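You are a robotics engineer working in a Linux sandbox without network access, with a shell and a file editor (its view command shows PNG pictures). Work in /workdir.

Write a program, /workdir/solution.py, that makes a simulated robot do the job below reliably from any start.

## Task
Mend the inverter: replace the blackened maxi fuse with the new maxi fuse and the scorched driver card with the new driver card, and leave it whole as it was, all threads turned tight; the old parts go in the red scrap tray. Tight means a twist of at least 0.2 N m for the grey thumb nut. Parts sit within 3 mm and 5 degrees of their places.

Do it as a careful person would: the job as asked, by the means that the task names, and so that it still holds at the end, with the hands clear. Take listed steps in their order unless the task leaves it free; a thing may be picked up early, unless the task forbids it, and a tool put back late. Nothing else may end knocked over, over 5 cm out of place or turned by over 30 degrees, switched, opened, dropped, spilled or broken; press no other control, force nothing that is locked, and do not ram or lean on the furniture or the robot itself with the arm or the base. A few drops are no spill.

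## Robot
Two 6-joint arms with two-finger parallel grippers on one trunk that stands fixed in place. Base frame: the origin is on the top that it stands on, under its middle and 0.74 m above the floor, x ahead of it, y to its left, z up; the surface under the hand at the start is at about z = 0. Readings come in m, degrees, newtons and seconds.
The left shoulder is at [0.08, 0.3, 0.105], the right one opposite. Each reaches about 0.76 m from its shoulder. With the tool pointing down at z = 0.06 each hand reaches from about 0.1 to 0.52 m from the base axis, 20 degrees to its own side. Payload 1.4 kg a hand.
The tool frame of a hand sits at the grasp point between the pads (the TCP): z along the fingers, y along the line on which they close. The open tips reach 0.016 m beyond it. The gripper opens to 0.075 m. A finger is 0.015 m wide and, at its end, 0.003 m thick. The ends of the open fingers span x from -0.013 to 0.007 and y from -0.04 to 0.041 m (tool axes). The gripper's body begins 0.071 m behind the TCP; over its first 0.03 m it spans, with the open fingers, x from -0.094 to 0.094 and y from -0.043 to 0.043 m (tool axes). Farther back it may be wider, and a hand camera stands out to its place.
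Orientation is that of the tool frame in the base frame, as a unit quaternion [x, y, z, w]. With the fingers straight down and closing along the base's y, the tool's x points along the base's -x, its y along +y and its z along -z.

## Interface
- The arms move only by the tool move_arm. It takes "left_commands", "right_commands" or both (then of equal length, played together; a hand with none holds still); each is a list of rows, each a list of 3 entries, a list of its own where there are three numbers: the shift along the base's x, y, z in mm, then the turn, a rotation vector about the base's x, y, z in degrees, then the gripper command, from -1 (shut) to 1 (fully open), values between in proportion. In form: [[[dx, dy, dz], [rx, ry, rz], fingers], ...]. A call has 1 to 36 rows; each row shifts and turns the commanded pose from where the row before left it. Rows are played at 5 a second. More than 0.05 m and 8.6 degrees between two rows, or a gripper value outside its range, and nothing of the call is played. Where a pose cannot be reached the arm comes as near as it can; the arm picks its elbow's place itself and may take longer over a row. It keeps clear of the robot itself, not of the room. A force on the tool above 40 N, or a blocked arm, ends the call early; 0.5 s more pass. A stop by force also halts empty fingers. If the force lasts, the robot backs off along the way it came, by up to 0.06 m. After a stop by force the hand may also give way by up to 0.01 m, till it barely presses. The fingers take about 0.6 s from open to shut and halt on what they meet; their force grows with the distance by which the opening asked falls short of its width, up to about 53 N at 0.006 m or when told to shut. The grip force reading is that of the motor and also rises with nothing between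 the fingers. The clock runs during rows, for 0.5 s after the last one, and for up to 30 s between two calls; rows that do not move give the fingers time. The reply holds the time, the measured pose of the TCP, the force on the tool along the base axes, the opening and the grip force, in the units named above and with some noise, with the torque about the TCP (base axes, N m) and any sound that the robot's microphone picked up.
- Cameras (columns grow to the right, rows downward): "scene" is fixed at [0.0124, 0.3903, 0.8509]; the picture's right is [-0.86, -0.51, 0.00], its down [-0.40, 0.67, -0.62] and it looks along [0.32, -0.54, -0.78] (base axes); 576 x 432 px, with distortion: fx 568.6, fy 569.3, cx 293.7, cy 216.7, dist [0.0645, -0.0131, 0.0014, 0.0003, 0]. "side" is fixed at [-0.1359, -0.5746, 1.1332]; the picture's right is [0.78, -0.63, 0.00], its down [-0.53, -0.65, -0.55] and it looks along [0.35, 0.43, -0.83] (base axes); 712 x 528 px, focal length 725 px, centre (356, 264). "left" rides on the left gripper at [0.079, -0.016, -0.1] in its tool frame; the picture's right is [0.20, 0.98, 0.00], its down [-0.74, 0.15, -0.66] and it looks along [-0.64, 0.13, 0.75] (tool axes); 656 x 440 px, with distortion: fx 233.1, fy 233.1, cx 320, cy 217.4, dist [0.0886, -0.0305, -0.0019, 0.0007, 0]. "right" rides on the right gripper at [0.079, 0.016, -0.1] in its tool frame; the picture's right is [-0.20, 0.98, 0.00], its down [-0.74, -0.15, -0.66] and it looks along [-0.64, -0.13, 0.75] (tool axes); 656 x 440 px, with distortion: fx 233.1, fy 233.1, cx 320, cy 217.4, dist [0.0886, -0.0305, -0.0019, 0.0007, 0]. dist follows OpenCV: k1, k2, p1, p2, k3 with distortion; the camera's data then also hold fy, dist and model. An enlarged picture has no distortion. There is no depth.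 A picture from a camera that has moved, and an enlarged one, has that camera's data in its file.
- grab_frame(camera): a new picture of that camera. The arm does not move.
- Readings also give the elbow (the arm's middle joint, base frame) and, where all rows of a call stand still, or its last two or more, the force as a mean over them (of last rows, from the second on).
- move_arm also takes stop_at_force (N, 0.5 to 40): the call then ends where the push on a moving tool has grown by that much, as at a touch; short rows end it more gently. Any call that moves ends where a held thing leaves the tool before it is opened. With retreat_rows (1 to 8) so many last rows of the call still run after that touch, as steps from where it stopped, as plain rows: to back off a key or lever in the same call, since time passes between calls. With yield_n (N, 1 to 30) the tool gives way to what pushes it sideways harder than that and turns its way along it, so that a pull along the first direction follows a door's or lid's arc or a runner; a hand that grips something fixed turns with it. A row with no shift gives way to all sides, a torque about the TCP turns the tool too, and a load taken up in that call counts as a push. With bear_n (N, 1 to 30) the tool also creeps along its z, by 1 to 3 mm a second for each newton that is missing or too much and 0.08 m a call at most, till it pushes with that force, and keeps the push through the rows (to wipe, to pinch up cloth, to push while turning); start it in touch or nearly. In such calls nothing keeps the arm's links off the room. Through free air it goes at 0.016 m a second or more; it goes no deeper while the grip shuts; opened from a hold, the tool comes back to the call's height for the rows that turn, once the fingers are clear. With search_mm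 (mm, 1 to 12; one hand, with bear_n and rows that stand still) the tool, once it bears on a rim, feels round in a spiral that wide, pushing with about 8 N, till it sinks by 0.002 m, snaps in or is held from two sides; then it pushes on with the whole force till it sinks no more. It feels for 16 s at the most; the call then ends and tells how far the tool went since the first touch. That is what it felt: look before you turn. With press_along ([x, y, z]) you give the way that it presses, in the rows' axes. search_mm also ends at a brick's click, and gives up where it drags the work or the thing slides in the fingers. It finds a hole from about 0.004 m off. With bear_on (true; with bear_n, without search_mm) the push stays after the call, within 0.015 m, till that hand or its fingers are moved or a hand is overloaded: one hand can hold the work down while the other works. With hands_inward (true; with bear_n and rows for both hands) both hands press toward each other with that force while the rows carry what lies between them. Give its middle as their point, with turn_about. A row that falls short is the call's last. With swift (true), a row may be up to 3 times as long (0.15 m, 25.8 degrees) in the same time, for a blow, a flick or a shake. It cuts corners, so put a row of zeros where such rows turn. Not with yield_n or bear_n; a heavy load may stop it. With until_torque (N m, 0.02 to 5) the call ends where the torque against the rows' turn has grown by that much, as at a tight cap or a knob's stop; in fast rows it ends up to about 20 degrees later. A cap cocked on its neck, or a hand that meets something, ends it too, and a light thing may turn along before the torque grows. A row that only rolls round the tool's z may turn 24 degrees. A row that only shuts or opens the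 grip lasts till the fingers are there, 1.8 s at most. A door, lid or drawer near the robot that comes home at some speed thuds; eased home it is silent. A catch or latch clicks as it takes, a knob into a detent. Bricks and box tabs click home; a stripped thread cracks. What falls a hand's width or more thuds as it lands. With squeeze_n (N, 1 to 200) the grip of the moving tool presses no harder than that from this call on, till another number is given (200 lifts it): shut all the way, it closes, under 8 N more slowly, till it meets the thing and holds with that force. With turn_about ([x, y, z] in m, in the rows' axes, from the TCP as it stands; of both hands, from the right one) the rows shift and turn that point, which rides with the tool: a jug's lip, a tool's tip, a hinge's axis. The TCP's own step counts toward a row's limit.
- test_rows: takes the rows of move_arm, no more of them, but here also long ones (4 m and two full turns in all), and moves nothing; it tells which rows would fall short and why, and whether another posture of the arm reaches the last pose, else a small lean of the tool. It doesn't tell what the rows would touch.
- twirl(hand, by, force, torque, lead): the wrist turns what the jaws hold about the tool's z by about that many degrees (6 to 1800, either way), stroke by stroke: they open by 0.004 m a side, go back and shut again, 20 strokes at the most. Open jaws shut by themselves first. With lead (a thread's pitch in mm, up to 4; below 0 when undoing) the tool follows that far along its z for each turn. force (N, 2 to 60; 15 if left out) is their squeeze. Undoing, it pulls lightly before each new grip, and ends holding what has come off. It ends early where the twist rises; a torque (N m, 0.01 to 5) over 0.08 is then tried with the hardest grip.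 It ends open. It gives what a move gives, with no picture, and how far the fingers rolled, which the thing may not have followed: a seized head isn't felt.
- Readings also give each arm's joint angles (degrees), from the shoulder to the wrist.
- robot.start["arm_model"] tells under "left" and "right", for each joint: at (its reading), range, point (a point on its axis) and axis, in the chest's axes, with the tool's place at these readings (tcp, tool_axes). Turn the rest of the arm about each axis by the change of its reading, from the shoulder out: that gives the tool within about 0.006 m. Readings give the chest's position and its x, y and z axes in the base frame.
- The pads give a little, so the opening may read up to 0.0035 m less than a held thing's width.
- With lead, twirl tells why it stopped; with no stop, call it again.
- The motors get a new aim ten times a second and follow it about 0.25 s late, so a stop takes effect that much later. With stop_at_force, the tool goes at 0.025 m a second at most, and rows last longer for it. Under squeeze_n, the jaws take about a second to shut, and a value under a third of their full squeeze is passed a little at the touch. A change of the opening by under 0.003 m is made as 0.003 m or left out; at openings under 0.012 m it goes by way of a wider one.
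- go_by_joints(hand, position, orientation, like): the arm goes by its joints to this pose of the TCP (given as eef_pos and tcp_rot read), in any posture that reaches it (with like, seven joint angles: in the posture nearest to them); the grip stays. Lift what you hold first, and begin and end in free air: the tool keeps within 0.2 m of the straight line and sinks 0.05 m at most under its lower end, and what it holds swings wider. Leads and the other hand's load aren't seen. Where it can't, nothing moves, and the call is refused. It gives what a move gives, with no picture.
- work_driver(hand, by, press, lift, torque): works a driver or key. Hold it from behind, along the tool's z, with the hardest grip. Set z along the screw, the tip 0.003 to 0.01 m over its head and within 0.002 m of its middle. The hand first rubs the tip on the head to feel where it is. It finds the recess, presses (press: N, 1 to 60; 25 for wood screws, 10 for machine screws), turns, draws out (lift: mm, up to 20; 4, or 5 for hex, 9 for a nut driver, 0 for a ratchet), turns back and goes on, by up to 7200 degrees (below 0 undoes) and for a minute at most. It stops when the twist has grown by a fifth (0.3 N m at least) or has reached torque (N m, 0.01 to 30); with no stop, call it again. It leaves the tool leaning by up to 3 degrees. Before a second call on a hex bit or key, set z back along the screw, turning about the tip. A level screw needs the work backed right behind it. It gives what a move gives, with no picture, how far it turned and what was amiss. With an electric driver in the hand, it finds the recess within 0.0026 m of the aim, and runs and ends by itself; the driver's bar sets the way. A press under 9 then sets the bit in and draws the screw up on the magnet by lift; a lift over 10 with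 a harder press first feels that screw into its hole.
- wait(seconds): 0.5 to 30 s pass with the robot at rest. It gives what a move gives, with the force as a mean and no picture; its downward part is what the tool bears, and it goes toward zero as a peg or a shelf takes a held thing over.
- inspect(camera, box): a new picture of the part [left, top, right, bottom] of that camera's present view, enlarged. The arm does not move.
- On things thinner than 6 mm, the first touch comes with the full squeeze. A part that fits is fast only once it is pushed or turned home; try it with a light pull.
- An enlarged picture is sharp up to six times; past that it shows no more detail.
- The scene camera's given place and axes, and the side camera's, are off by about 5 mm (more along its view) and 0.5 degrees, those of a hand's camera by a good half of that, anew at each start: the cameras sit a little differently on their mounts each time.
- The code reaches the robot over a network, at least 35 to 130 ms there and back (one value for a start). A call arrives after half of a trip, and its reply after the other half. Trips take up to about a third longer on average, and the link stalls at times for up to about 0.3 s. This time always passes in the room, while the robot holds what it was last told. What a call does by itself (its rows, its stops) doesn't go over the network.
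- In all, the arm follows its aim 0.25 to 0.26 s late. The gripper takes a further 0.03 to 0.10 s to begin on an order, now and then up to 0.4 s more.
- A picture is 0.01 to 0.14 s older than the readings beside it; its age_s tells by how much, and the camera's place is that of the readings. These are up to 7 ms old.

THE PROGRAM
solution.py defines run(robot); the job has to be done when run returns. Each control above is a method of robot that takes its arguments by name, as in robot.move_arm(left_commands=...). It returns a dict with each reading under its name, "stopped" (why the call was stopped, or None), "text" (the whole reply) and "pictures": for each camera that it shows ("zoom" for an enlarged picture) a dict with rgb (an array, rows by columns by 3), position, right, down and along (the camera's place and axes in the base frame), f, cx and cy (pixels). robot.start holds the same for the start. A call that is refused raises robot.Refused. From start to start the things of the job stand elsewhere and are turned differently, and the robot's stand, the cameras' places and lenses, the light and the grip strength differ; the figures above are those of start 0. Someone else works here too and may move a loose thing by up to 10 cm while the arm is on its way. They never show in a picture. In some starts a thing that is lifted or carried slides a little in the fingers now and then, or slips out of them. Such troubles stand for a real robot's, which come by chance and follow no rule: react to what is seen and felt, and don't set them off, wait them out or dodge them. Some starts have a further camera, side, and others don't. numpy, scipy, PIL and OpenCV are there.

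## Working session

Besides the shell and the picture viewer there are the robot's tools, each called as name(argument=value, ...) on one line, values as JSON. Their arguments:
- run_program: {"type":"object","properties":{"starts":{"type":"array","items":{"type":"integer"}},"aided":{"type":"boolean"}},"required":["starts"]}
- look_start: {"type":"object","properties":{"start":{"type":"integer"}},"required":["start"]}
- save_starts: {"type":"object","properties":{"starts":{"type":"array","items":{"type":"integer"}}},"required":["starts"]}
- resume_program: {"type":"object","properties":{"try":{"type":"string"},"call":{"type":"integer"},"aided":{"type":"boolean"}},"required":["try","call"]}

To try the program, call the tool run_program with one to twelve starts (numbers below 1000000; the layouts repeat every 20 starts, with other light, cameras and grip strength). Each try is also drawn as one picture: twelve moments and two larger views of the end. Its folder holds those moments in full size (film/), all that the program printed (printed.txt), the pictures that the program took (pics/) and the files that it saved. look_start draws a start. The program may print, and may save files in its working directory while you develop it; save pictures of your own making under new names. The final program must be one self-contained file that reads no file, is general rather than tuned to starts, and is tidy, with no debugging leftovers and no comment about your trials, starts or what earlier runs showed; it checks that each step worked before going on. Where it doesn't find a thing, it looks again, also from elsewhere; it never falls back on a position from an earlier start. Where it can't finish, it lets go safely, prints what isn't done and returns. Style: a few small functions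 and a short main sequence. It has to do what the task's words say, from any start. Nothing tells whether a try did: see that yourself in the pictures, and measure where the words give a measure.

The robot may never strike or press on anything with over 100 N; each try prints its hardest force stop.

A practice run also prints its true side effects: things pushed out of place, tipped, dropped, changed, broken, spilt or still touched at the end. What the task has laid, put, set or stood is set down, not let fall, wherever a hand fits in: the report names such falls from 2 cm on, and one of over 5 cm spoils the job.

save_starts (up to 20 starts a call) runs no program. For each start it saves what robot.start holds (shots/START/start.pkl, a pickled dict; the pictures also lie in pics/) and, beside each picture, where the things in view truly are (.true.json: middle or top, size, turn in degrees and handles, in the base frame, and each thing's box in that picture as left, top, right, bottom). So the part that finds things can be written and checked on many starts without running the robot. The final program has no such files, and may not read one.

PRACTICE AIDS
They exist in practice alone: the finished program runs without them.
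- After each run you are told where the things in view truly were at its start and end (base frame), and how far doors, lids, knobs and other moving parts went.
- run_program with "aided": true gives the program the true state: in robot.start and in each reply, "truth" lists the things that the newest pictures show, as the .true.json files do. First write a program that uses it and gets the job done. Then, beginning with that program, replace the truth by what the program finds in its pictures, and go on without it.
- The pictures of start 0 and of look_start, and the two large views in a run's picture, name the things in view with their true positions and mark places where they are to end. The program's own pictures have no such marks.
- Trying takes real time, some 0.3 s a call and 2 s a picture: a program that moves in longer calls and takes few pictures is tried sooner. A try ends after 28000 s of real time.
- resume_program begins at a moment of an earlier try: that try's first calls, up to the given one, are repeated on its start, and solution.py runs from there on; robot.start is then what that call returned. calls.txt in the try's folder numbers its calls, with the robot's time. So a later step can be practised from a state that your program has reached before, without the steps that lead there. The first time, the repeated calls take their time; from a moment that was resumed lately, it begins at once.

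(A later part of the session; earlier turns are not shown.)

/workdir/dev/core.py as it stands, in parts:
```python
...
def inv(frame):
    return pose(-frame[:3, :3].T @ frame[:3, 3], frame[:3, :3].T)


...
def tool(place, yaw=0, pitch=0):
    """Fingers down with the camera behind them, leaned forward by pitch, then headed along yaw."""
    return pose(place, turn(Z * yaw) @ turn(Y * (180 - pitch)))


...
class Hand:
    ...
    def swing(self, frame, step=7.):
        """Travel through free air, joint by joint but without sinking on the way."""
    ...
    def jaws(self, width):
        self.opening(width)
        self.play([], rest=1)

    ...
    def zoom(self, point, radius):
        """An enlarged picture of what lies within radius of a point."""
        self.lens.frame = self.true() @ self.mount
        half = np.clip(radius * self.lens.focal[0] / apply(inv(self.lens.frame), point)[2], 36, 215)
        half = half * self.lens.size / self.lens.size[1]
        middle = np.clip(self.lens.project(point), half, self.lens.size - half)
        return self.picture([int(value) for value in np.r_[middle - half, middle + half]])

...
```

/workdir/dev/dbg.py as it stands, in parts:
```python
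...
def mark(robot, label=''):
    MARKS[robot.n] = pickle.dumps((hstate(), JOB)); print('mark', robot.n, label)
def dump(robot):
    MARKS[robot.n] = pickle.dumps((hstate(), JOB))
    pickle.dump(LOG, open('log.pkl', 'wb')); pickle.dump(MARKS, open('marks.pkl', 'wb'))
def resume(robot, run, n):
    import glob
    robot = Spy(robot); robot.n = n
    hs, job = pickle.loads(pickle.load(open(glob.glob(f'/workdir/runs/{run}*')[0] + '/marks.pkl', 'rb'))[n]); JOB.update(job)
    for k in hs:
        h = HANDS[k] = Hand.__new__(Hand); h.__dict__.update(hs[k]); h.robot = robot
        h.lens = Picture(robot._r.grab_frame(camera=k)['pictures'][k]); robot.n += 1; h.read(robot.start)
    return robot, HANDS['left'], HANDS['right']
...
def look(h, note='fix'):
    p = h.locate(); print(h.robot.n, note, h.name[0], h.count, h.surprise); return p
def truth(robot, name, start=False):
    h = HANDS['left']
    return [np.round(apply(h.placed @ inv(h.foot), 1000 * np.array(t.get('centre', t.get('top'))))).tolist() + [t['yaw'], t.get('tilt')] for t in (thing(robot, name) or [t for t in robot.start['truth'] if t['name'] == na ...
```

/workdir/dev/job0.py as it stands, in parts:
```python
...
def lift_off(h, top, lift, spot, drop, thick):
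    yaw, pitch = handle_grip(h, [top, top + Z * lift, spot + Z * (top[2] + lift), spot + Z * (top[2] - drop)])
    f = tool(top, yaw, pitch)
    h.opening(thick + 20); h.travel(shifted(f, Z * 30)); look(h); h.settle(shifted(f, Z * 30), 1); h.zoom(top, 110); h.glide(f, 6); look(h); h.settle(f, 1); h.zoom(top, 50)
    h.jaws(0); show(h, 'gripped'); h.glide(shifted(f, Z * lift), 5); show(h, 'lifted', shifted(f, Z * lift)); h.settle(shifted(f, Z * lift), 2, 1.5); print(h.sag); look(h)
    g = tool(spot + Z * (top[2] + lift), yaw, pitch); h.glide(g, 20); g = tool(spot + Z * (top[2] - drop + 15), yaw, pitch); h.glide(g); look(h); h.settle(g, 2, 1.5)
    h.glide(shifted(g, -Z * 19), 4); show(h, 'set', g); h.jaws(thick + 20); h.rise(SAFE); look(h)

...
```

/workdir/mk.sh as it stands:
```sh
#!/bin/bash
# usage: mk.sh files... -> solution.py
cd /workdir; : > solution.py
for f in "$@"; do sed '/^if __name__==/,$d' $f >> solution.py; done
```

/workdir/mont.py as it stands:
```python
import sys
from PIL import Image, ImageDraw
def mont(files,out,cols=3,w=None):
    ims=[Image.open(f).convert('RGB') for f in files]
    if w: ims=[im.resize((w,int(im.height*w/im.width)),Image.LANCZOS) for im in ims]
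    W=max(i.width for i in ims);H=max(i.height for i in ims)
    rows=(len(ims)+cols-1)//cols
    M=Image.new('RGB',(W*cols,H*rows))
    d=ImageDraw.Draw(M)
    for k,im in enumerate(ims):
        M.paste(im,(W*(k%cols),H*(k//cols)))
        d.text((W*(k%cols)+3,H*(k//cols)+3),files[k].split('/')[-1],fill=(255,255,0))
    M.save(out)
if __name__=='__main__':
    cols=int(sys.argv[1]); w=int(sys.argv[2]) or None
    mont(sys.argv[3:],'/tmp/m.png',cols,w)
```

run_program(starts=[4,1,3,19], aided=true)

```text
start 4: the program ran to its end; ended at 390 s after 205 calls; force stops 0; side effects: inv base was pushed out of place; picture: runs/012_start4/film.png
truly, at the start (base frame, m): inverter guard middle [0.325, 0.1, 0.069], turned -90.0 degrees; inverter cover middle [0.325, 0.1, 0.067], turned -90.0 degrees; new maxi fuse middle [0.151, -0.108, 0.005], turned -124.0 degrees; new driver card middle [0.128, -0.208, 0.004], turned 93.0 degrees; grey thumb nut middle [0.274, 0.186, 0.088], turned -90.0 degrees; grey thumb nut middle [0.376, 0.186, 0.088], turned -90.0 degrees; grey thumb nut middle [0.273, 0.014, 0.088], turned -90.0 degrees; grey thumb nut middle [0.376, 0.014, 0.088], turned -90.0 degrees; inv scrap top [0.349, -0.088, 0.012], turned -126.0 degrees; inverter chassis middle [0.325, 0.106, 0.048], turned -90.0 degrees; repair kit board middle [0.375, 0.1, 0.011], turned -90.0 degrees; red scrap tray middle [0.349, -0.088, 0.021], turned -126.0 degrees; inverter leaflet middle [0.643, 0.1, 0.133], turned -90.0 degrees
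truly, at the end (base frame, m): inverter guard middle [0.449, 0.104, 0.078], turned 6.0 degrees; inverter cover middle [0.448, 0.105, 0.076], turned 6.0 degrees; new maxi fuse middle [0.151, -0.108, 0.005], turned -124.0 degrees; new driver card middle [0.128, -0.208, 0.004], turned 93.0 degrees; grey thumb nut middle [0.416, 0.228, 0.017], turned 38.0 degrees; grey thumb nut middle [0.43, 0.14, 0.018], turned -16.0 degrees; grey thumb nut middle [0.54, 0.059, 0.091], turned 175.0 degrees; grey thumb nut middle [0.529, 0.16, 0.107], turned 6.0 degrees; inv scrap top [0.349, -0.088, 0.012], turned -126.0 degrees; repair kit board middle [0.375, 0.1, 0.011], turned -90.0 degrees; inverter chassis middle [0.441, 0.108, 0.057], turned 6.0 degrees; red scrap tray middle [0.349, -0.088, 0.021], turned -126.0 degrees; inverter leaflet middle [0.654, 0.099, 0.133], turned -90.0 degrees
27.3  ['stops so far: 1']
mark 106 
109 fix l 139 [ 1.58  1.27 -2.37  0.36  0.17 -0.22]
111 fix l 133 [0.6  0.38 1.39 0.47 0.12 0.06]
115 down l p[-51.62 -85.46  99.56] z[-0.29  0.2 ] F [-1.3 -1.9  2.3] T [ 0.1  -0.04  0.02] w 43.9 0.1  ['stops so far: 1']
0 [-3.37 -1.75  1.52] [ 4.5 -2.6 -3.2] 25.0 31.2 235.8  [ 1.39  4.32 -4.48]
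1 [ 9.55 -8.68 -2.8 ] [ 0.   0.3 -1.1] 22.3 0.2 242.3 stopped in row 8 (left hand): the held thing left the tool; the commanded pose is now the measured one [-1.38  0.16  4.56]
2 [-1.24 -0.69  7.5 ] [ 5.1 -2.7 -3.6] 25.0 30.7 250.0  [1.32 0.87 1.  ]
3 [-2.23 -2.23  5.53] [ 4.4 -4.3 -5.5] 25.0 32.0 257.1  [-0.45 -0.87  0.45]
4 [-1.24 -0.95  4.71] [ 4.3 -3.7 -5.8] 25.0 30.4 264.3  [-0.54 -0.38  0.13]
5 [-0.95 -0.67  4.28] [ 4.1 -5.  -5.2] 24.8 30.9 271.4  [-0.64  0.62 -0.15]
6 [-0.85 -1.05  3.94] [ 5.7 -3.7 -5.8] 25.0 30.7 278.5  [1.49 1.84 0.92]
7 [-2.05 -2.46  6.05] [ 5.3 -4.5 -4.3] 25.0 32.2 285.7  135 fix l 170 [ 0.68 -0.13  0.24  0.05  0.07 -0.13]
137 set l p[131.91 146.06  22.93] z[-0.36  0.32] F [2.  0.3 5.3] T [-0.07  0.04  0.  ] w 22.1 0.1  ['stops so far: 1']
mark 139 
142 fix l 109 [-0.76 -0.64  0.5  -0.19  0.25  0.13]
144 fix l 118 [-0.02 -0.38  0.62 -0.    0.26 -0.03]
157 down l p[ 50.79 -86.08 100.8 ] z[-0.08 -0.25] F [-1.1  2.  -2.4] T [ 0.    0.03 -0.02] w 44.0 0.0  ['stops so far: 1']
0 [ 0.66 -8.7  24.37] [ 4.1 -1.4  0.5] 22.0 0.0 325.2  162 fix l 57 [ 0.25  0.34 -1.72 -0.05 -0.03  0.08]
171 set l p[119.24 -28.22  88.36] z[ 5.52 -3.44] F [ 0.6 -2.1 31. ] T [ 0.5   0.12 -0.03] w 21.8 0.0  ['stops so far: 4']
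mark 173 
grip (np.float64(2.489657733417488), -90, 5)
177 fix l 74 [-0.47 -1.25 -0.5  -0.4   0.03 -0.07]
187 fix l 67 [ 0.17 -0.48 -0.16 -0.05 -0.06  0.03]
189 gripped l p[  0.13  -0.9  104.08] z[ 0.39 -5.08] F [ 2.9  0.  -0.1] T [-0.03  0.05 -0.01] w 0.0 41.7  ['stops so far: 4']
190 lifted l p[ -2.68   2.16 172.29] z[ 0.51 -5.23] e[-2.68  2.16  0.29] [-0.24 -0.48  0.31] F [-6.1  3.8 -4.5] T [-0.04 -0.05  0.06] w 0.0 41.6  ['stops so far: 4']
[-0.52  0.25 -3.24  2.16 -1.2  -0.52]
192 fix l 67 [-0.01 -0.32 -0.21 -0.06  0.2  -0.13]
195 fix l 240 [-1.88  0.09  0.38 -0.16 -0.16  0.13]
198 set l p[ -9.32 245.44  77.56] z[ 1.11 -4.73] e[  2.68   0.44 -19.44] [ 0.26 -1.1   0.2 ] F [ 0.6 -1.2  2.5] T [0.09 0.04 0.08] w 0.0 41.5  ['stops so far: 4']
201 fix l 237 [-0.45 -0.59  0.2  -0.03  0.12 -0.08]
mark 201 cover off
[[123.0, 5.0, 76.0, 6.0, 11]]
204 fix l 233 [-0.15  0.33 -1.96  0.37 -0.   -0.2 ]
320.7174713611603

start 1: the program ran to its end; ended at 416 s after 212 calls; force stops 0; side effects: inv base was pushed out of place; picture: runs/012_start1/film.png
truly, at the start (base frame, m): inverter guard middle [0.325, -0.05, 0.069], turned -90.0 degrees; inverter cover middle [0.325, -0.05, 0.067], turned -90.0 degrees; new maxi fuse middle [0.29, -0.186, 0.013], turned 96.0 degrees; new driver card middle [0.261, -0.348, 0.012], turned -106.0 degrees; grey thumb nut middle [0.274, 0.036, 0.088], turned -90.0 degrees; grey thumb nut middle [0.376, 0.036, 0.088], turned -90.0 degrees; grey thumb nut middle [0.273, -0.136, 0.088], turned -90.0 degrees; grey thumb nut middle [0.376, -0.136, 0.088], turned -90.0 degrees; inv scrap top [0.409, -0.252, 0.012], turned 118.0 degrees; red scrap tray middle [0.409, -0.252, 0.021], turned 118.0 degrees; repair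 kit board middle [0.375, -0.05, 0.011], turned -90.0 degrees; inverter chassis middle [0.325, -0.044, 0.048], turned -90.0 degrees; inverter leaflet middle [0.643, -0.05, 0.133], turned -90.0 degrees
truly, at the end (base frame, m): inverter guard middle [0.32, 0.191, 0.069], turned -89.0 degrees; inverter cover middle [0.32, 0.191, 0.067], turned -89.0 degrees; new maxi fuse middle [0.29, -0.186, 0.013], turned 96.0 degrees; new driver card middle [0.261, -0.348, 0.012], turned -106.0 degrees; grey thumb nut middle [0.412, 0.293, 0.017], turned 57.0 degrees; grey thumb nut middle [0.371, 0.277, 0.089], turned 101.0 degrees; grey thumb nut middle [0.298, -0.265, 0.017], turned -50.0 degrees; grey thumb nut middle [0.429, -0.126, 0.017], turned -44.0 degrees; inv scrap top [0.409, -0.252, 0.012], turned 118.0 degrees; repair kit board middle [0.375, -0.05, 0.011], turned -90.0 degrees; inverter chassis middle [0.32, 0.197, 0.048], turned -89.0 degrees; red scrap tray middle [0.409, -0.252, 0.021], turned 118.0 degrees; inverter leaflet middle [0.643, -0.05, 0.133], turned -90.0 degrees
.4  -2.21  2.32] [ 2.8  4.1 -3.7] 25.1 28.2 227.4  [ 0.53 -0.95 -0.02]
7 [-1.13 -2.2   1.8 ] [ 1.6  3.7 -3.4] 24.8 28.3 234.4  [ 0.03  0.93 -0.65]
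8 [ 1.01 -3.6   1.52] [ 1.9  5.  -4.4] 25.1 27.6 241.5  [0.44 0.21 0.52]
9 [ 3.71 -0.25  9.23] [0.6 3.7 0.3] 24.8 28.8 248.5  124 fix r 194 [ 0.08  0.09 -0.87  0.01  0.28  0.25]
126 set r p[ -26.59 -213.94   28.02] z[-0.32 -0.15] F [ 1.  -1.4  7.5] T [-0.01  0.05 -0.1 ] w 24.8 29.3  ['stops so far: 2']
mark 128 
130 fix r 267 [ 0.47 -0.82  1.32 -0.02  0.07 -0.19]
132 fix r 140 [ 0.26 -0.23 -0.15  0.09 -0.15  0.21]
136 down r p[ 50.59 -86.03  99.05] z[0.46 0.2 ] F [ 3.1 -0.5 -2.3] T [0.03 0.04 0.03] w 43.9 0.0  ['stops so far: 2']
0 [ 1.12 -2.94  3.08] [ 3.9  3.3 -5.7] 25.1 29.4 275.1  [-1.36  3.42  2.32]
1 [ 2.11 -4.06  4.89] [ 3.5  2.5 -4.2] 25.1 29.0 282.1  [-0.35  1.03 -1.01]
2 [ 1.64 -3.34  2.4 ] [4.4 3.6 0.6] 25.1 28.3 289.1  [1.14 1.41 1.5 ]
3 [ 0.6  -2.75  3.56] [ 5.1  3.2 -2.9] 25.1 28.5 296.1  [-0.24 -1.04 -0.93]
4 [ 0.09 -2.    2.59] [ 3.6  4.3 -0.1] 24.8 28.0 303.2  [-0.29  0.52 -0.11]
5 [ 1.06 -3.06  3.2 ] [ 4.3  2.9 -5.3] 25.1 28.8 310.3  [ 0.49 -0.87  0.14]
6 [-0.29 -2.36  2.71] [ 3.3  3.4 -5.3] 25.1 28.2 317.3  [-0.03  0.36  0.23]
7 [ 0.18 -2.33  3.02] [ 4.2  3.1 -4. ] 25.1 27.9 324.3  [-0.65 -0.42 -1.52]
8 [-0.14 -2.39  1.15] [ 4.7  3.6 -1. ] 25.1 29.4 331.2  [1.44 0.68 0.03]
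9 [ 4.42  1.6  15.29] [4.1 4.1 1.4] 25.1 27.9 338.4  159 fix r 159 [ 0.99 -0.39  1.06  0.07  0.15  0.12]
161 set r p[103.36 -74.41  26.21] z[-0.26 -0.46] F [0.7 0.3 4.9] T [-0.06  0.04 -0.07] w 25.1 27.8  ['stops so far: 2']
mark 163 
grip (7.0, -90, 20)
168 fix l 112 [ 0.11  1.32 -1.13 -0.13  0.24 -0.31]
178 fix l 65 [-0.44 -0.11  0.96  0.08  0.2  -0.14]
182 gripped l p[  0.45  -0.1  103.1 ] z[ -0.18 -19.84] F [-0.5 -2.5  0.8] T [ 0.24 -0.11  0.1 ] w 15.6 58.9  ['stops so far: 2']
183 lifted l p[ -2.36  10.03 132.85] z[ -3.17 -14.35] e[ -2.36  10.03 -39.15] [ 5.49  3.25 -0.25] F [ -8.2   9.3 -21.4] T [-0.25 -0.1   0.06] w 15.6 59.6  ['stops so far: 2']
[ 0.31 -3.86 -3.25 -3.36 -0.6   0.41]
192 fix l 5 [ 0.21 -1.14  0.58  0.24 -0.03 -0.09]
195 fix l 105 [-0.45 -1.35  0.94  0.17  0.09 -0.38]
204 set l p[ -8.32 242.35  94.61] z[  1.72 -20.86] e[ 3.68 -2.65 -2.39] [-1.35 -1.88 -0.11] F [-0.4  1.4 24.1] T [-0.08  0.79  0.18] w 16.1 59.2  ['stops so far: 2']
207 fix l 164 [-1.01  1.48 -1.41 -0.37  0.01  0.29]
mark 207 cover off
[[-5.0, 241.0, 67.0, -89.0, 0]]
211 fix l 252 [-0.72  0.8   0.92 -0.02  0.42 -0.17]
385.62879705429077

start 3: the program ran to its end; ended at 453 s after 224 calls; force stops 0; side effects: none; picture: runs/012_start3/film.png
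truly, at the start (base frame, m): inverter guard middle [0.325, 0.25, 0.069], turned -90.0 degrees; inverter cover middle [0.325, 0.25, 0.067], turned -90.0 degrees; new maxi fuse middle [0.14, 0.119, 0.005], turned -22.0 degrees; new driver card middle [0.116, -0.05, 0.004], turned 82.0 degrees; grey thumb nut middle [0.273, 0.336, 0.088], turned -90.0 degrees; grey thumb nut middle [0.376, 0.337, 0.088], turned -90.0 degrees; grey thumb nut middle [0.273, 0.164, 0.088], turned -90.0 degrees; grey thumb nut middle [0.376, 0.164, 0.088], turned -90.0 degrees; inv scrap top [0.367, 0.074, 0.012], turned -5.0 degrees; inverter chassis middle [0.325, 0.257, 0.048], turned -90.0 degrees; repair kit board middle [0.375, 0.25, 0.011], turned -90.0 degrees; red scrap tray middle [0.367, 0.074, 0.021], turned -5.0 degrees; inverter leaflet middle [0.643, 0.25, 0.133], turned -90.0 degrees
truly, at the end (base frame, m): inverter guard middle [0.325, 0.25, 0.069], turned -90.0 degrees; inverter cover middle [0.315, 0.496, 0.045], turned -89.0 degrees; new maxi fuse middle [0.14, 0.119, 0.005], turned -22.0 degrees; new driver card middle [0.116, -0.05, 0.004], turned 82.0 degrees; grey thumb nut middle [0.395, 0.384, 0.017], turned -160.0 degrees; grey thumb nut middle [0.414, 0.324, 0.017], turned 8.0 degrees; grey thumb nut middle [0.423, 0.163, 0.017], turned 35.0 degrees; grey thumb nut middle [0.423, 0.224, 0.017], turned -7.0 degrees; inv scrap top [0.367, 0.074, 0.012], turned -5.0 degrees; inverter chassis middle [0.325, 0.257, 0.048], turned -90.0 degrees; repair kit board middle [0.375, 0.25, 0.011], turned -90.0 degrees; red scrap tray middle [0.367, 0.074, 0.021], turned -5.0 degrees; inverter leaflet middle [0.643, 0.25, 0.133], turned -90.0 degrees
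  -1.89  1.11] [ 5.1  0.  -2.9] 25.2 22.8 281.7  [0.63 0.32 0.76]
7 [ 0.4  -1.71  1.68] [ 4.3 -0.3 -3.9] 25.0 21.8 288.7  [ 0.25  0.04 -1.71]
8 [ 0.54 -1.72  1.09] [ 2.8  0.3 -4.5] 25.2 21.8 295.7  [-1.12  0.95  0.17]
9 [ 3.54 -7.54  9.75] [2.5 0.6 0.3] 25.0 21.4 302.9  146 fix l 69 [ 0.89 -0.14  0.16 -0.05 -0.22  0.07]
150 set l p[ 96.28 -86.62  31.2 ] z[ 1.18 -0.36] F [-1.   0.9  1.7] T [ 0.01  0.03 -0.05] w 25.0 21.6  ['stops so far: 1']
mark 152 
154 fix l 205 [ 0.62  0.55  0.58 -0.04  0.15  0.03]
156 fix l 86 [-0.06 -0.65 -0.64  0.1   0.32  0.01]
163 down l p[ 50.58 -85.36  99.69] z[ 0.6  -0.28] F [-0.2 -0.8 -3.3] T [ 0.02 -0.02  0.02] w 43.9 0.1  ['stops so far: 1']
0 [ 0.53 -1.3   3.05] [ 6.1  0.4 -5.4] 25.0 21.5 335.4  [2.67 1.8  2.09]
1 [ 0.15 -3.2   3.98] [ 7.  -1.3 -3.4] 25.2 21.7 342.4  [-1.17 -0.75  1.48]
2 [0.21 0.87 3.66] [ 6.7  0.3 -3. ] 25.0 21.5 349.7  [0.2  1.39 0.66]
3 [ 0.1  -1.02  2.81] [ 5.2  0.5 -4.6] 25.0 21.5 356.9  [ 0.34 -0.77 -0.68]
4 [ 0.28 -0.4   1.83] [ 6.5  0.  -3.7] 25.2 27.1 363.9  [-0.02  1.19 -0.66]
5 [ 0.58 -0.84  2.15] [ 5.4 -1.3 -5.1] 25.2 21.9 370.9  [0.53 0.15 0.75]
6 [ 0.55 -0.98  2.89] [ 6.3  0.1 -3.8] 25.0 21.8 377.9  [-1.08 -0.45  0.58]
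7 [0.65 0.38 3.14] [ 5.6 -1.5 -3.4] 25.0 21.5 384.9  [ 1.37  0.47 -0.09]
8 [ 0.6  -1.92  2.52] [ 7.2  0.7 -4.3] 25.2 21.6 392.0  [1.08 0.81 0.03]
9 [ 3.8  -8.05 17.51] [5.3 0.4 0.9] 25.2 27.1 399.0  187 fix l 109 [ 0.2   0.41  0.94  0.07 -0.02  0.22]
189 set l p[ 97.12 -26.15  30.34] z[ 0.79 -0.27] F [0.4 0.4 2.6] T [-0.01  0.01 -0.04] w 25.2 27.3  ['stops so far: 1']
mark 191 
grip (np.float64(3.6540660897720727), 90, 5)
194 fix l 191 [ 0.46  0.36 -2.31  0.06  0.11 -0.19]
202 fix l 153 [ 0.18 -0.02 -0.35  0.03 -0.07  0.02]
208 gripped l p[ -0.14  -0.02 104.65] z[0.64 5.28] F [2.7 0.1 0.6] T [-0.07 -0.03  0.02] w 15.6 55.7  ['stops so far: 1']
209 lifted l p[ -3.34   1.76 170.12] z[-0.17  5.34] e[-3.34  1.76 -1.88] [ 0.35  0.18 -0.07] F [-5.1 -1.5 -7.4] T [ 0.03 -0.12  0.04] w 15.9 55.9  ['stops so far: 1']
[ 0.53 -0.48 -1.39  1.28  0.32 -0.48]
211 fix l 100 [-0.46  0.68  0.58 -0.09 -0.   -0.02]
214 fix l 75 [ 1.41 -0.17  2.46 -0.4   0.19  0.07]
217 set l p[-10.58 245.43  83.06] z[0.61 5.47] e[  1.42   0.43 -13.94] [ 0.48 -0.61  0.01] F [-0.4  1.9  0.5] T [-0.03 -0.01 -0.06] w 15.9 56.5  ['stops so far: 1']
220 fix l 97 [ 1.63  1.14 -3.21 -0.63  0.17 -0.17]
mark 220 cover off
[[-10.0, 246.0, 45.0, -89.0, 0]]
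223 fix l 240 [-1.15  0.03  1.47  0.5  -0.15 -0.06]
372.76272320747375

start 19: the program ran to its end; ended at 466 s after 215 calls; force stops 0; side effects: none; picture: runs/012_start19/film.png
truly, at the start (base frame, m): inverter guard middle [0.275, 0.0, 0.069], turned -90.0 degrees; inverter cover middle [0.275, 0.0, 0.067], turned -90.0 degrees; new maxi fuse middle [0.064, -0.123, 0.005], turned 30.0 degrees; new driver card middle [0.16, -0.229, 0.012], turned -122.0 degrees; grey thumb nut middle [0.224, 0.086, 0.088], turned -90.0 degrees; grey thumb nut middle [0.326, 0.086, 0.088], turned -90.0 degrees; grey thumb nut middle [0.223, -0.086, 0.088], turned -90.0 degrees; grey thumb nut middle [0.326, -0.086, 0.088], turned -90.0 degrees; inv scrap top [0.338, -0.172, 0.012], turned -178.0 degrees; red scrap tray middle [0.338, -0.172, 0.021], turned -178.0 degrees; repair kit board middle [0.325, 0.0, 0.011], turned -90.0 degrees; inverter chassis middle [0.275, 0.006, 0.048], turned -90.0 degrees; inverter leaflet middle [0.593, 0.0, 0.133], turned -90.0 degrees
truly, at the end (base frame, m): inverter guard middle [0.276, 0.0, 0.069], turned -90.0 degrees; inverter cover middle [0.264, 0.244, 0.045], turned -90.0 degrees; new maxi fuse middle [0.064, -0.123, 0.005], turned 30.0 degrees; new driver card middle [0.158, -0.228, 0.011], turned -120.0 degrees; grey thumb nut middle [0.394, 0.081, 0.017], turned 22.0 degrees; grey thumb nut middle [0.374, 0.147, 0.017], turned -64.0 degrees; grey thumb nut middle [0.391, -0.073, 0.017], turned 142.0 degrees; grey thumb nut middle [0.329, -0.265, 0.017], turned -80.0 degrees; inv scrap top [0.338, -0.172, 0.012], turned -178.0 degrees; inverter chassis middle [0.276, 0.006, 0.048], turned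 -90.0 degrees; repair kit board middle [0.325, 0.0, 0.011], turned -90.0 degrees; red scrap tray middle [0.338, -0.172, 0.021], turned -178.0 degrees; inverter leaflet middle [0.593, 0.0, 0.133], turned -90.0 degrees
2] [ 0.2  4.6 -3.7] 24.9 31.3 275.6  [-1.15 -0.94  0.22]
6 [ 1.11 -1.87  2.59] [ 0.1  4.5 -3.4] 24.9 30.5 283.3  [-0.2  -0.58 -0.21]
7 [ 0.91 -1.45  3.02] [ 0.1  3.8 -4.8] 24.9 31.3 290.8  [ 0.78 -0.69  0.69]
8 [ 4.71 -2.01  8.48] [-0.5  1.9 -1.5] 24.9 30.0 298.5  130 fix r 168 [ 1.24 -2.06 -0.33  0.53 -0.19  0.35]
136 set r p[115.15 -72.41  30.48] z[0.91 0.99] F [0.7 0.7 1.8] T [0.01 0.1  0.06] w 24.9 30.1  ['stops so far: 1']
mark 138 
140 fix r 207 [1.55 1.8  0.14 0.14 0.22 0.02]
142 fix r 166 [-2.58 -1.26  0.56 -0.81 -0.31 -0.01]
149 down r p[ 51.33 -85.92  99.29] z[-0.57 -0.01] F [4.  2.2 0.1] T [-0.06  0.05 -0.07] w 43.8 0.2  ['stops so far: 1']
0 [ 3.63 -3.24  1.97] [ 1.1  3.4 -4.6] 24.9 32.7 334.8  [-1.93  0.88 -1.07]
1 [ 2.61 -2.85  1.84] [ 3.4  4.6 -4.6] 24.9 29.8 342.1  [-0.64 -0.3  -0.02]
2 [ 1.67 -2.29  2.41] [ 2.9  4.2 -4.1] 24.9 29.8 349.3  [-0.72  0.06 -0.93]
3 [ 2.24 -2.35  1.82] [ 2.3  4.9 -4.3] 24.9 30.9 356.6  [-0.01  0.03  0.6 ]
4 [ 1.87 -2.05  2.32] [ 1.7  4.2 -3.9] 24.9 30.4 363.7  [-0.61 -0.34  0.58]
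5 [ 1.88 -2.14  2.51] [ 2.2  3.7 -4.7] 24.9 31.4 371.4  [-0.19  0.48 -0.62]
6 [ 1.83 -1.74  2.64] [ 2.7  4.4 -3.5] 24.9 31.0 378.4  [-0.67  0.31  0.29]
7 [ 1.81 -1.72  2.63] [ 3.1  4.2 -3.5] 24.9 30.6 385.5  [-0.38 -0.35  0.2 ]
8 [ 1.65 -1.73  2.53] [ 1.7  4.8 -3.3] 24.9 30.9 392.8  [ 0.72 -0.22 -0.11]
9 [ 5.65  2.92 14.84] [2.8 2.8 1.5] 24.9 31.4 400.1  172 fix r 125 [-0.27  1.08  0.2  -0.05 -0.13  0.23]
174 set r p[  55.1  -264.22   27.89] z[0.09 0.14] F [0.8 1.1 6.9] T [-0.12  0.07 -0.02] w 24.9 31.8  ['stops so far: 1']
mark 176 
grip (np.float64(1.6678481765355713), -90, 10)
180 fix l 125 [ 0.68 -1.13 -0.13 -0.31  0.27 -0.38]
191 fix l 96 [ 0.08  0.62 -0.52 -0.11 -0.04  0.03]
199 gripped l p[  0.06   0.51 103.57] z[  0.31 -10.08] F [-1.6  1.  -0.5] T [0.   0.06 0.  ] w 15.7 53.5  ['stops so far: 1']
200 lifted l p[  2.46  -1.8  172.42] z[  0.38 -10.59] e[ 2.46 -1.8   0.42] [-0.65 -0.38  0.02] F [-5.7  7.2 -9. ] T [-0.04 -0.07 -0.05] w 15.7 54.1  ['stops so far: 1']
[ 0.6  -1.35  1.08 -0.34  0.02  0.84]
202 fix l 18 [ 0.27 -0.54  0.33  0.1   0.   -0.02]
205 fix l 128 [-1.91 -0.9   0.03  0.13 -0.11  0.08]
208 set l p[-10.74 244.27  81.97] z[ 0.44 -9.98] e[  1.26  -0.73 -15.03] [-0.03 -0.47 -0.17] F [0.2 0.2 3. ] T [0.33 0.32 0.02] w 15.7 53.8  ['stops so far: 1']
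211 fix l 182 [ 0.48 -1.89 -0.56  0.3   0.13 -0.12]
mark 211 cover off
[[-11.0, 244.0, 45.0, -90.0, 0]]
214 fix l 254 [-0.71  1.18  1.03 -0.25  0.06 -0.21]
392.403785943985
```

```bash
cd /workdir && cat >> dev/dbg.py <<'E'
import builtins
TRACE = open('trace.txt', 'w', buffering=1) if __name__ != 'offline' else None
def print(*a, **k): builtins.print(*a, file=TRACE, **k)
def say(*a): builtins.print(*a); print(*a)
E
ls runs/012_start19/pics/*.png | tail -9; python3 mont.py 3 520 $(ls runs/012_start19/pics/*.png | tail -9)
```

```text
runs/012_start19/pics/219_left.png
runs/012_start19/pics/229_zoom.png
runs/012_start19/pics/231_left.png
runs/012_start19/pics/238_zoom.png
runs/012_start19/pics/242_left.png
runs/012_start19/pics/246_left.png
runs/012_start19/pics/252_left.png
runs/012_start19/pics/255_left.png
runs/012_start19/pics/256_zoom.png
```

View /tmp/m.png

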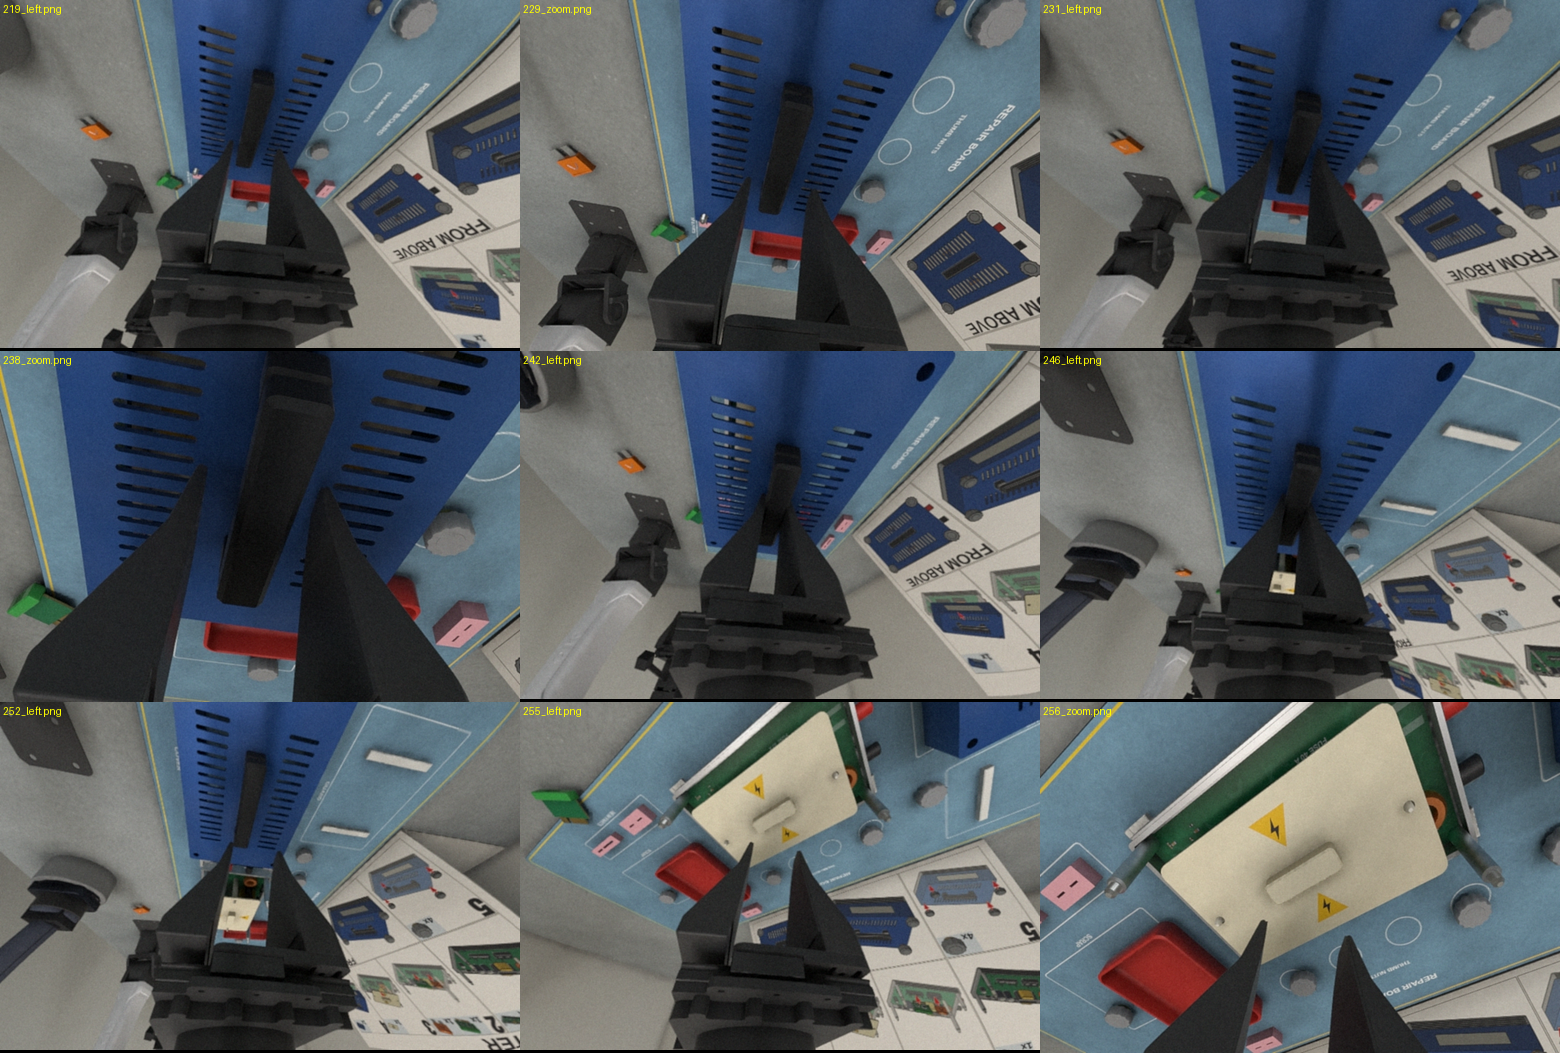

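```bash
cd /workdir && sed '/^def run/,$d' dev/job0.py > dev/job1.py && cat > dev/e9.py <<'E'
def views(h, point, radius, poses, tag):
    for p, yaw, pitch in poses:
        h.swing(tool(p, yaw, pitch)); look(h); h.robot.tag = tag
        for q in point: h.zoom(np.array(q, float), radius)
        h.robot.tag = ''
def run(robot):
    robot, L, R = resume(robot, '012_start19', 211); W = L.placed @ inv(L.foot)
    try:
        L.jaws(75)
        views(L, [(0, 0, 66)], 85, [((10, 0, 140), -20, 0), ((0, -20, 140), -90, 0)], 'guard')
        views(L, [(0, 60, 66), (0, 0, 70)], 22, [((30, 30, 125), -20, 0)], 'guard')
        lift_off(L, np.array([0, 0, 82.5]), 45, np.array([138, 245, 0.]), 41, 10); mark(robot, 'guard off')
        say(truth(robot, 'inverter guard')); L.jaws(75)
        views(L, [(0, 0, 35)], 95, [((20, 0, 150), 0, 0), ((0, -30, 150), -90, 0)], 'in')
        views(L, [(-22, 25, 40), (-22, -22, 40)], 38, [((0, 0, 125), 0, 0), ((-30, 0, 110), 0, 30), ((-20, -10, 120), -90, 0), ((0, -10, 120), -130, 0)], 'in')
        say([(t['name'], t.get('centre'), t['size'], t.get('foot_top_z')) for t in robot.last['truth']])
    finally: dump(robot)
E
./mk.sh dev/core.py dev/dbg.py dev/job1.py dev/e9.py
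```

```text
(no output)
```

resume_program(try="012_start19", call=211, aided=true)

```text
start 19: the program ran to its end; ended at 531 s after 69 calls; force stops 0; side effects: none; picture: runs/013_start19/film.png
truly, at the start (base frame, m): inverter guard middle [0.275, 0.0, 0.069], turned -90.0 degrees; inverter cover middle [0.275, 0.0, 0.067], turned -90.0 degrees; new maxi fuse middle [0.064, -0.123, 0.005], turned 30.0 degrees; new driver card middle [0.16, -0.229, 0.012], turned -122.0 degrees; grey thumb nut middle [0.224, 0.086, 0.088], turned -90.0 degrees; grey thumb nut middle [0.326, 0.086, 0.088], turned -90.0 degrees; grey thumb nut middle [0.223, -0.086, 0.088], turned -90.0 degrees; grey thumb nut middle [0.326, -0.086, 0.088], turned -90.0 degrees; inv scrap top [0.338, -0.172, 0.012], turned -178.0 degrees; red scrap tray middle [0.338, -0.172, 0.021], turned -178.0 degrees; repair kit board middle [0.325, 0.0, 0.011], turned -90.0 degrees; inverter chassis middle [0.275, 0.006, 0.048], turned -90.0 degrees; inverter leaflet middle [0.593, 0.0, 0.133], turned -90.0 degrees
truly, at the end (base frame, m): inverter guard middle [0.413, 0.244, 0.022], turned -90.0 degrees; inverter cover middle [0.264, 0.244, 0.045], turned -90.0 degrees; new maxi fuse middle [0.064, -0.123, 0.005], turned 30.0 degrees; new driver card middle [0.158, -0.228, 0.011], turned -120.0 degrees; grey thumb nut middle [0.394, 0.081, 0.017], turned 22.0 degrees; grey thumb nut middle [0.374, 0.147, 0.017], turned -64.0 degrees; grey thumb nut middle [0.391, -0.073, 0.017], turned 142.0 degrees; grey thumb nut middle [0.329, -0.265, 0.017], turned -80.0 degrees; blackened maxi fuse middle [0.252, 0.03, 0.038], turned -90.0 degrees; scorched driver card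 middle [0.254, -0.024, 0.041], turned -90.0 degrees; inv scrap top [0.338, -0.172, 0.012], turned -178.0 degrees; inverter chassis middle [0.276, 0.006, 0.048], turned -90.0 degrees; repair kit board middle [0.325, 0.0, 0.011], turned -90.0 degrees; red scrap tray middle [0.338, -0.172, 0.021], turned -178.0 degrees; inverter leaflet middle [0.593, 0.0, 0.133], turned -90.0 degrees
[[138.0, 244.0, 22.0, -90.0, 0]]
[('inverter guard', [0.413, 0.244, 0.022], [0.14, 0.088, 0.012], [0.016, 0.028]), ('inverter cover', [0.264, 0.244, 0.045], [0.19, 0.12, 0.074], [0.008, 0.082]), ('new maxi fuse', [0.064, -0.123, 0.005], [0.029, 0.009, 0.034], [0.0, 0.009]), ('new driver card', [0.158, -0.228, 0.011], [0.05, 0.012, 0.04], [0.0, 0.023]), ('grey thumb nut', [0.394, 0.081, 0.017], [0.026, 0.026, 0.017], [0.008, 0.025]), ('grey thumb nut', [0.374, 0.147, 0.017], [0.026, 0.026, 0.017], [0.008, 0.025]), ('grey thumb nut', [0.391, -0.073, 0.017], [0.026, 0.026, 0.017], [0.008, 0.025]), ('grey thumb nut', [0.329, -0.265, 0.017], [0.026, 0.026, 0.017], [0.008, 0.025]), ('blackened maxi fuse', [0.252, 0.03, 0.038], [0.029, 0.009, 0.034], [0.021, 0.054]), ('scorched driver card', [0.254, -0.024, 0.041], [0.05, 0.012, 0.04], [0.021, 0.061]), ('inv scrap', None, [0.124, 0.084], None), ('inverter chassis', [0.276, 0.006, 0.048], [0.203, 0.12, 0.079], [0.008, 0.087]), ('repair kit board', [0.325, 0.0, 0.011], [0.77, 0.33, 0.022], [0.0, 0.022]), ('red scrap tray', [0.338, -0.172, 0.021], [0.13, 0.09, 0.025], [0.008, 0.033]), ('inverter leaflet', [0.593, 0.0, 0.133], [0.42, 0.193, 0.265], [0.0, 0.265])]
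```

```bash
cd /workdir && cut -c1-150 runs/013_start19/trace.txt | head -24; ls runs/013_start19/pics/*zoom.png | wc -l;  python3 mont.py 3 560 $(ls runs/013_start19/pics/*zoom.png | tail -10 | head -9)
```

```text
216 fix l 326 [-0.57  0.91  1.23 -0.36 -0.04 -0.29]
219 fix l 174 [-0.94  0.32 -0.84 -0.04  0.15  0.01]
222 fix l 244 [-0.    0.51  0.92 -0.1   0.02 -0.21]
grip (np.float64(7.987932206779234), -90, 10)
228 fix l 136 [ 0.76 -1.1  -0.12 -0.08  0.11 -0.01]
239 fix l 114 [ 0.67 -0.26 -0.2  -0.04  0.05 -0.12]
243 gripped l p[-0.4   0.33 82.63] z[-0.03 -9.6 ] F [-4.1  7.4 -0.1] T [ 0.    0.03 -0.04] w 12.8 53.8  ['stops so far: 1']
244 lifted l p[  2.74  -3.93 125.71] z[  0.48 -10.76] e[ 2.74 -3.93 -1.79] [-0.83 -0.51 -0.12] F [-5.6  5.2 -4.2] T [-0.01 -0.07  0.01] w 12.8 53.9  [
[ 0.62 -1.55  1.53  0.34 -0.02  0.67]
247 fix l 123 [-0.39  0.27 -0.38 -0.06  0.04 -0.1 ]
250 fix l 83 [-1.1   0.24 -0.32  0.01 -0.32  0.19]
254 set l p[138.77 244.48  42.23] z[ 0.87 -9.99] e[  0.77  -0.52 -14.27] [-0.04 -0.93 -0.23] F [ 1.6 -0.2  1.8] T [ 0.12  0.06 -0.04] w 12.8 53.7  ['s
257 fix l 149 [ 0.4  -1.59 -0.01  0.25  0.   -0.18]
mark 257 guard off
[[138.0, 244.0, 22.0, -90.0, 0]]
260 fix l 201 [ 0.02  0.44  0.74 -0.21 -0.06 -0.15]
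263 fix l 178 [-0.86  0.11 -0.47  0.02  0.33  0.04]
266 fix l 165 [-0.6   0.34  1.06 -0.11 -0.24 -0.32]
270 fix l 115 [ 0.82  0.48  0.52 -0.    0.1   0.21]
274 fix l 195 [-0.92 -0.5  -0.27 -0.05  0.15 -0.11]
278 fix l 202 [ 0.02  0.15  0.78 -0.16  0.2   0.03]
[('inverter guard', [0.413, 0.244, 0.022], [0.14, 0.088, 0.012], [0.016, 0.028]), ('inverter cover', [0.264, 0.244, 0.045], [0.19, 0.12, 0.074], [0.00
16
```

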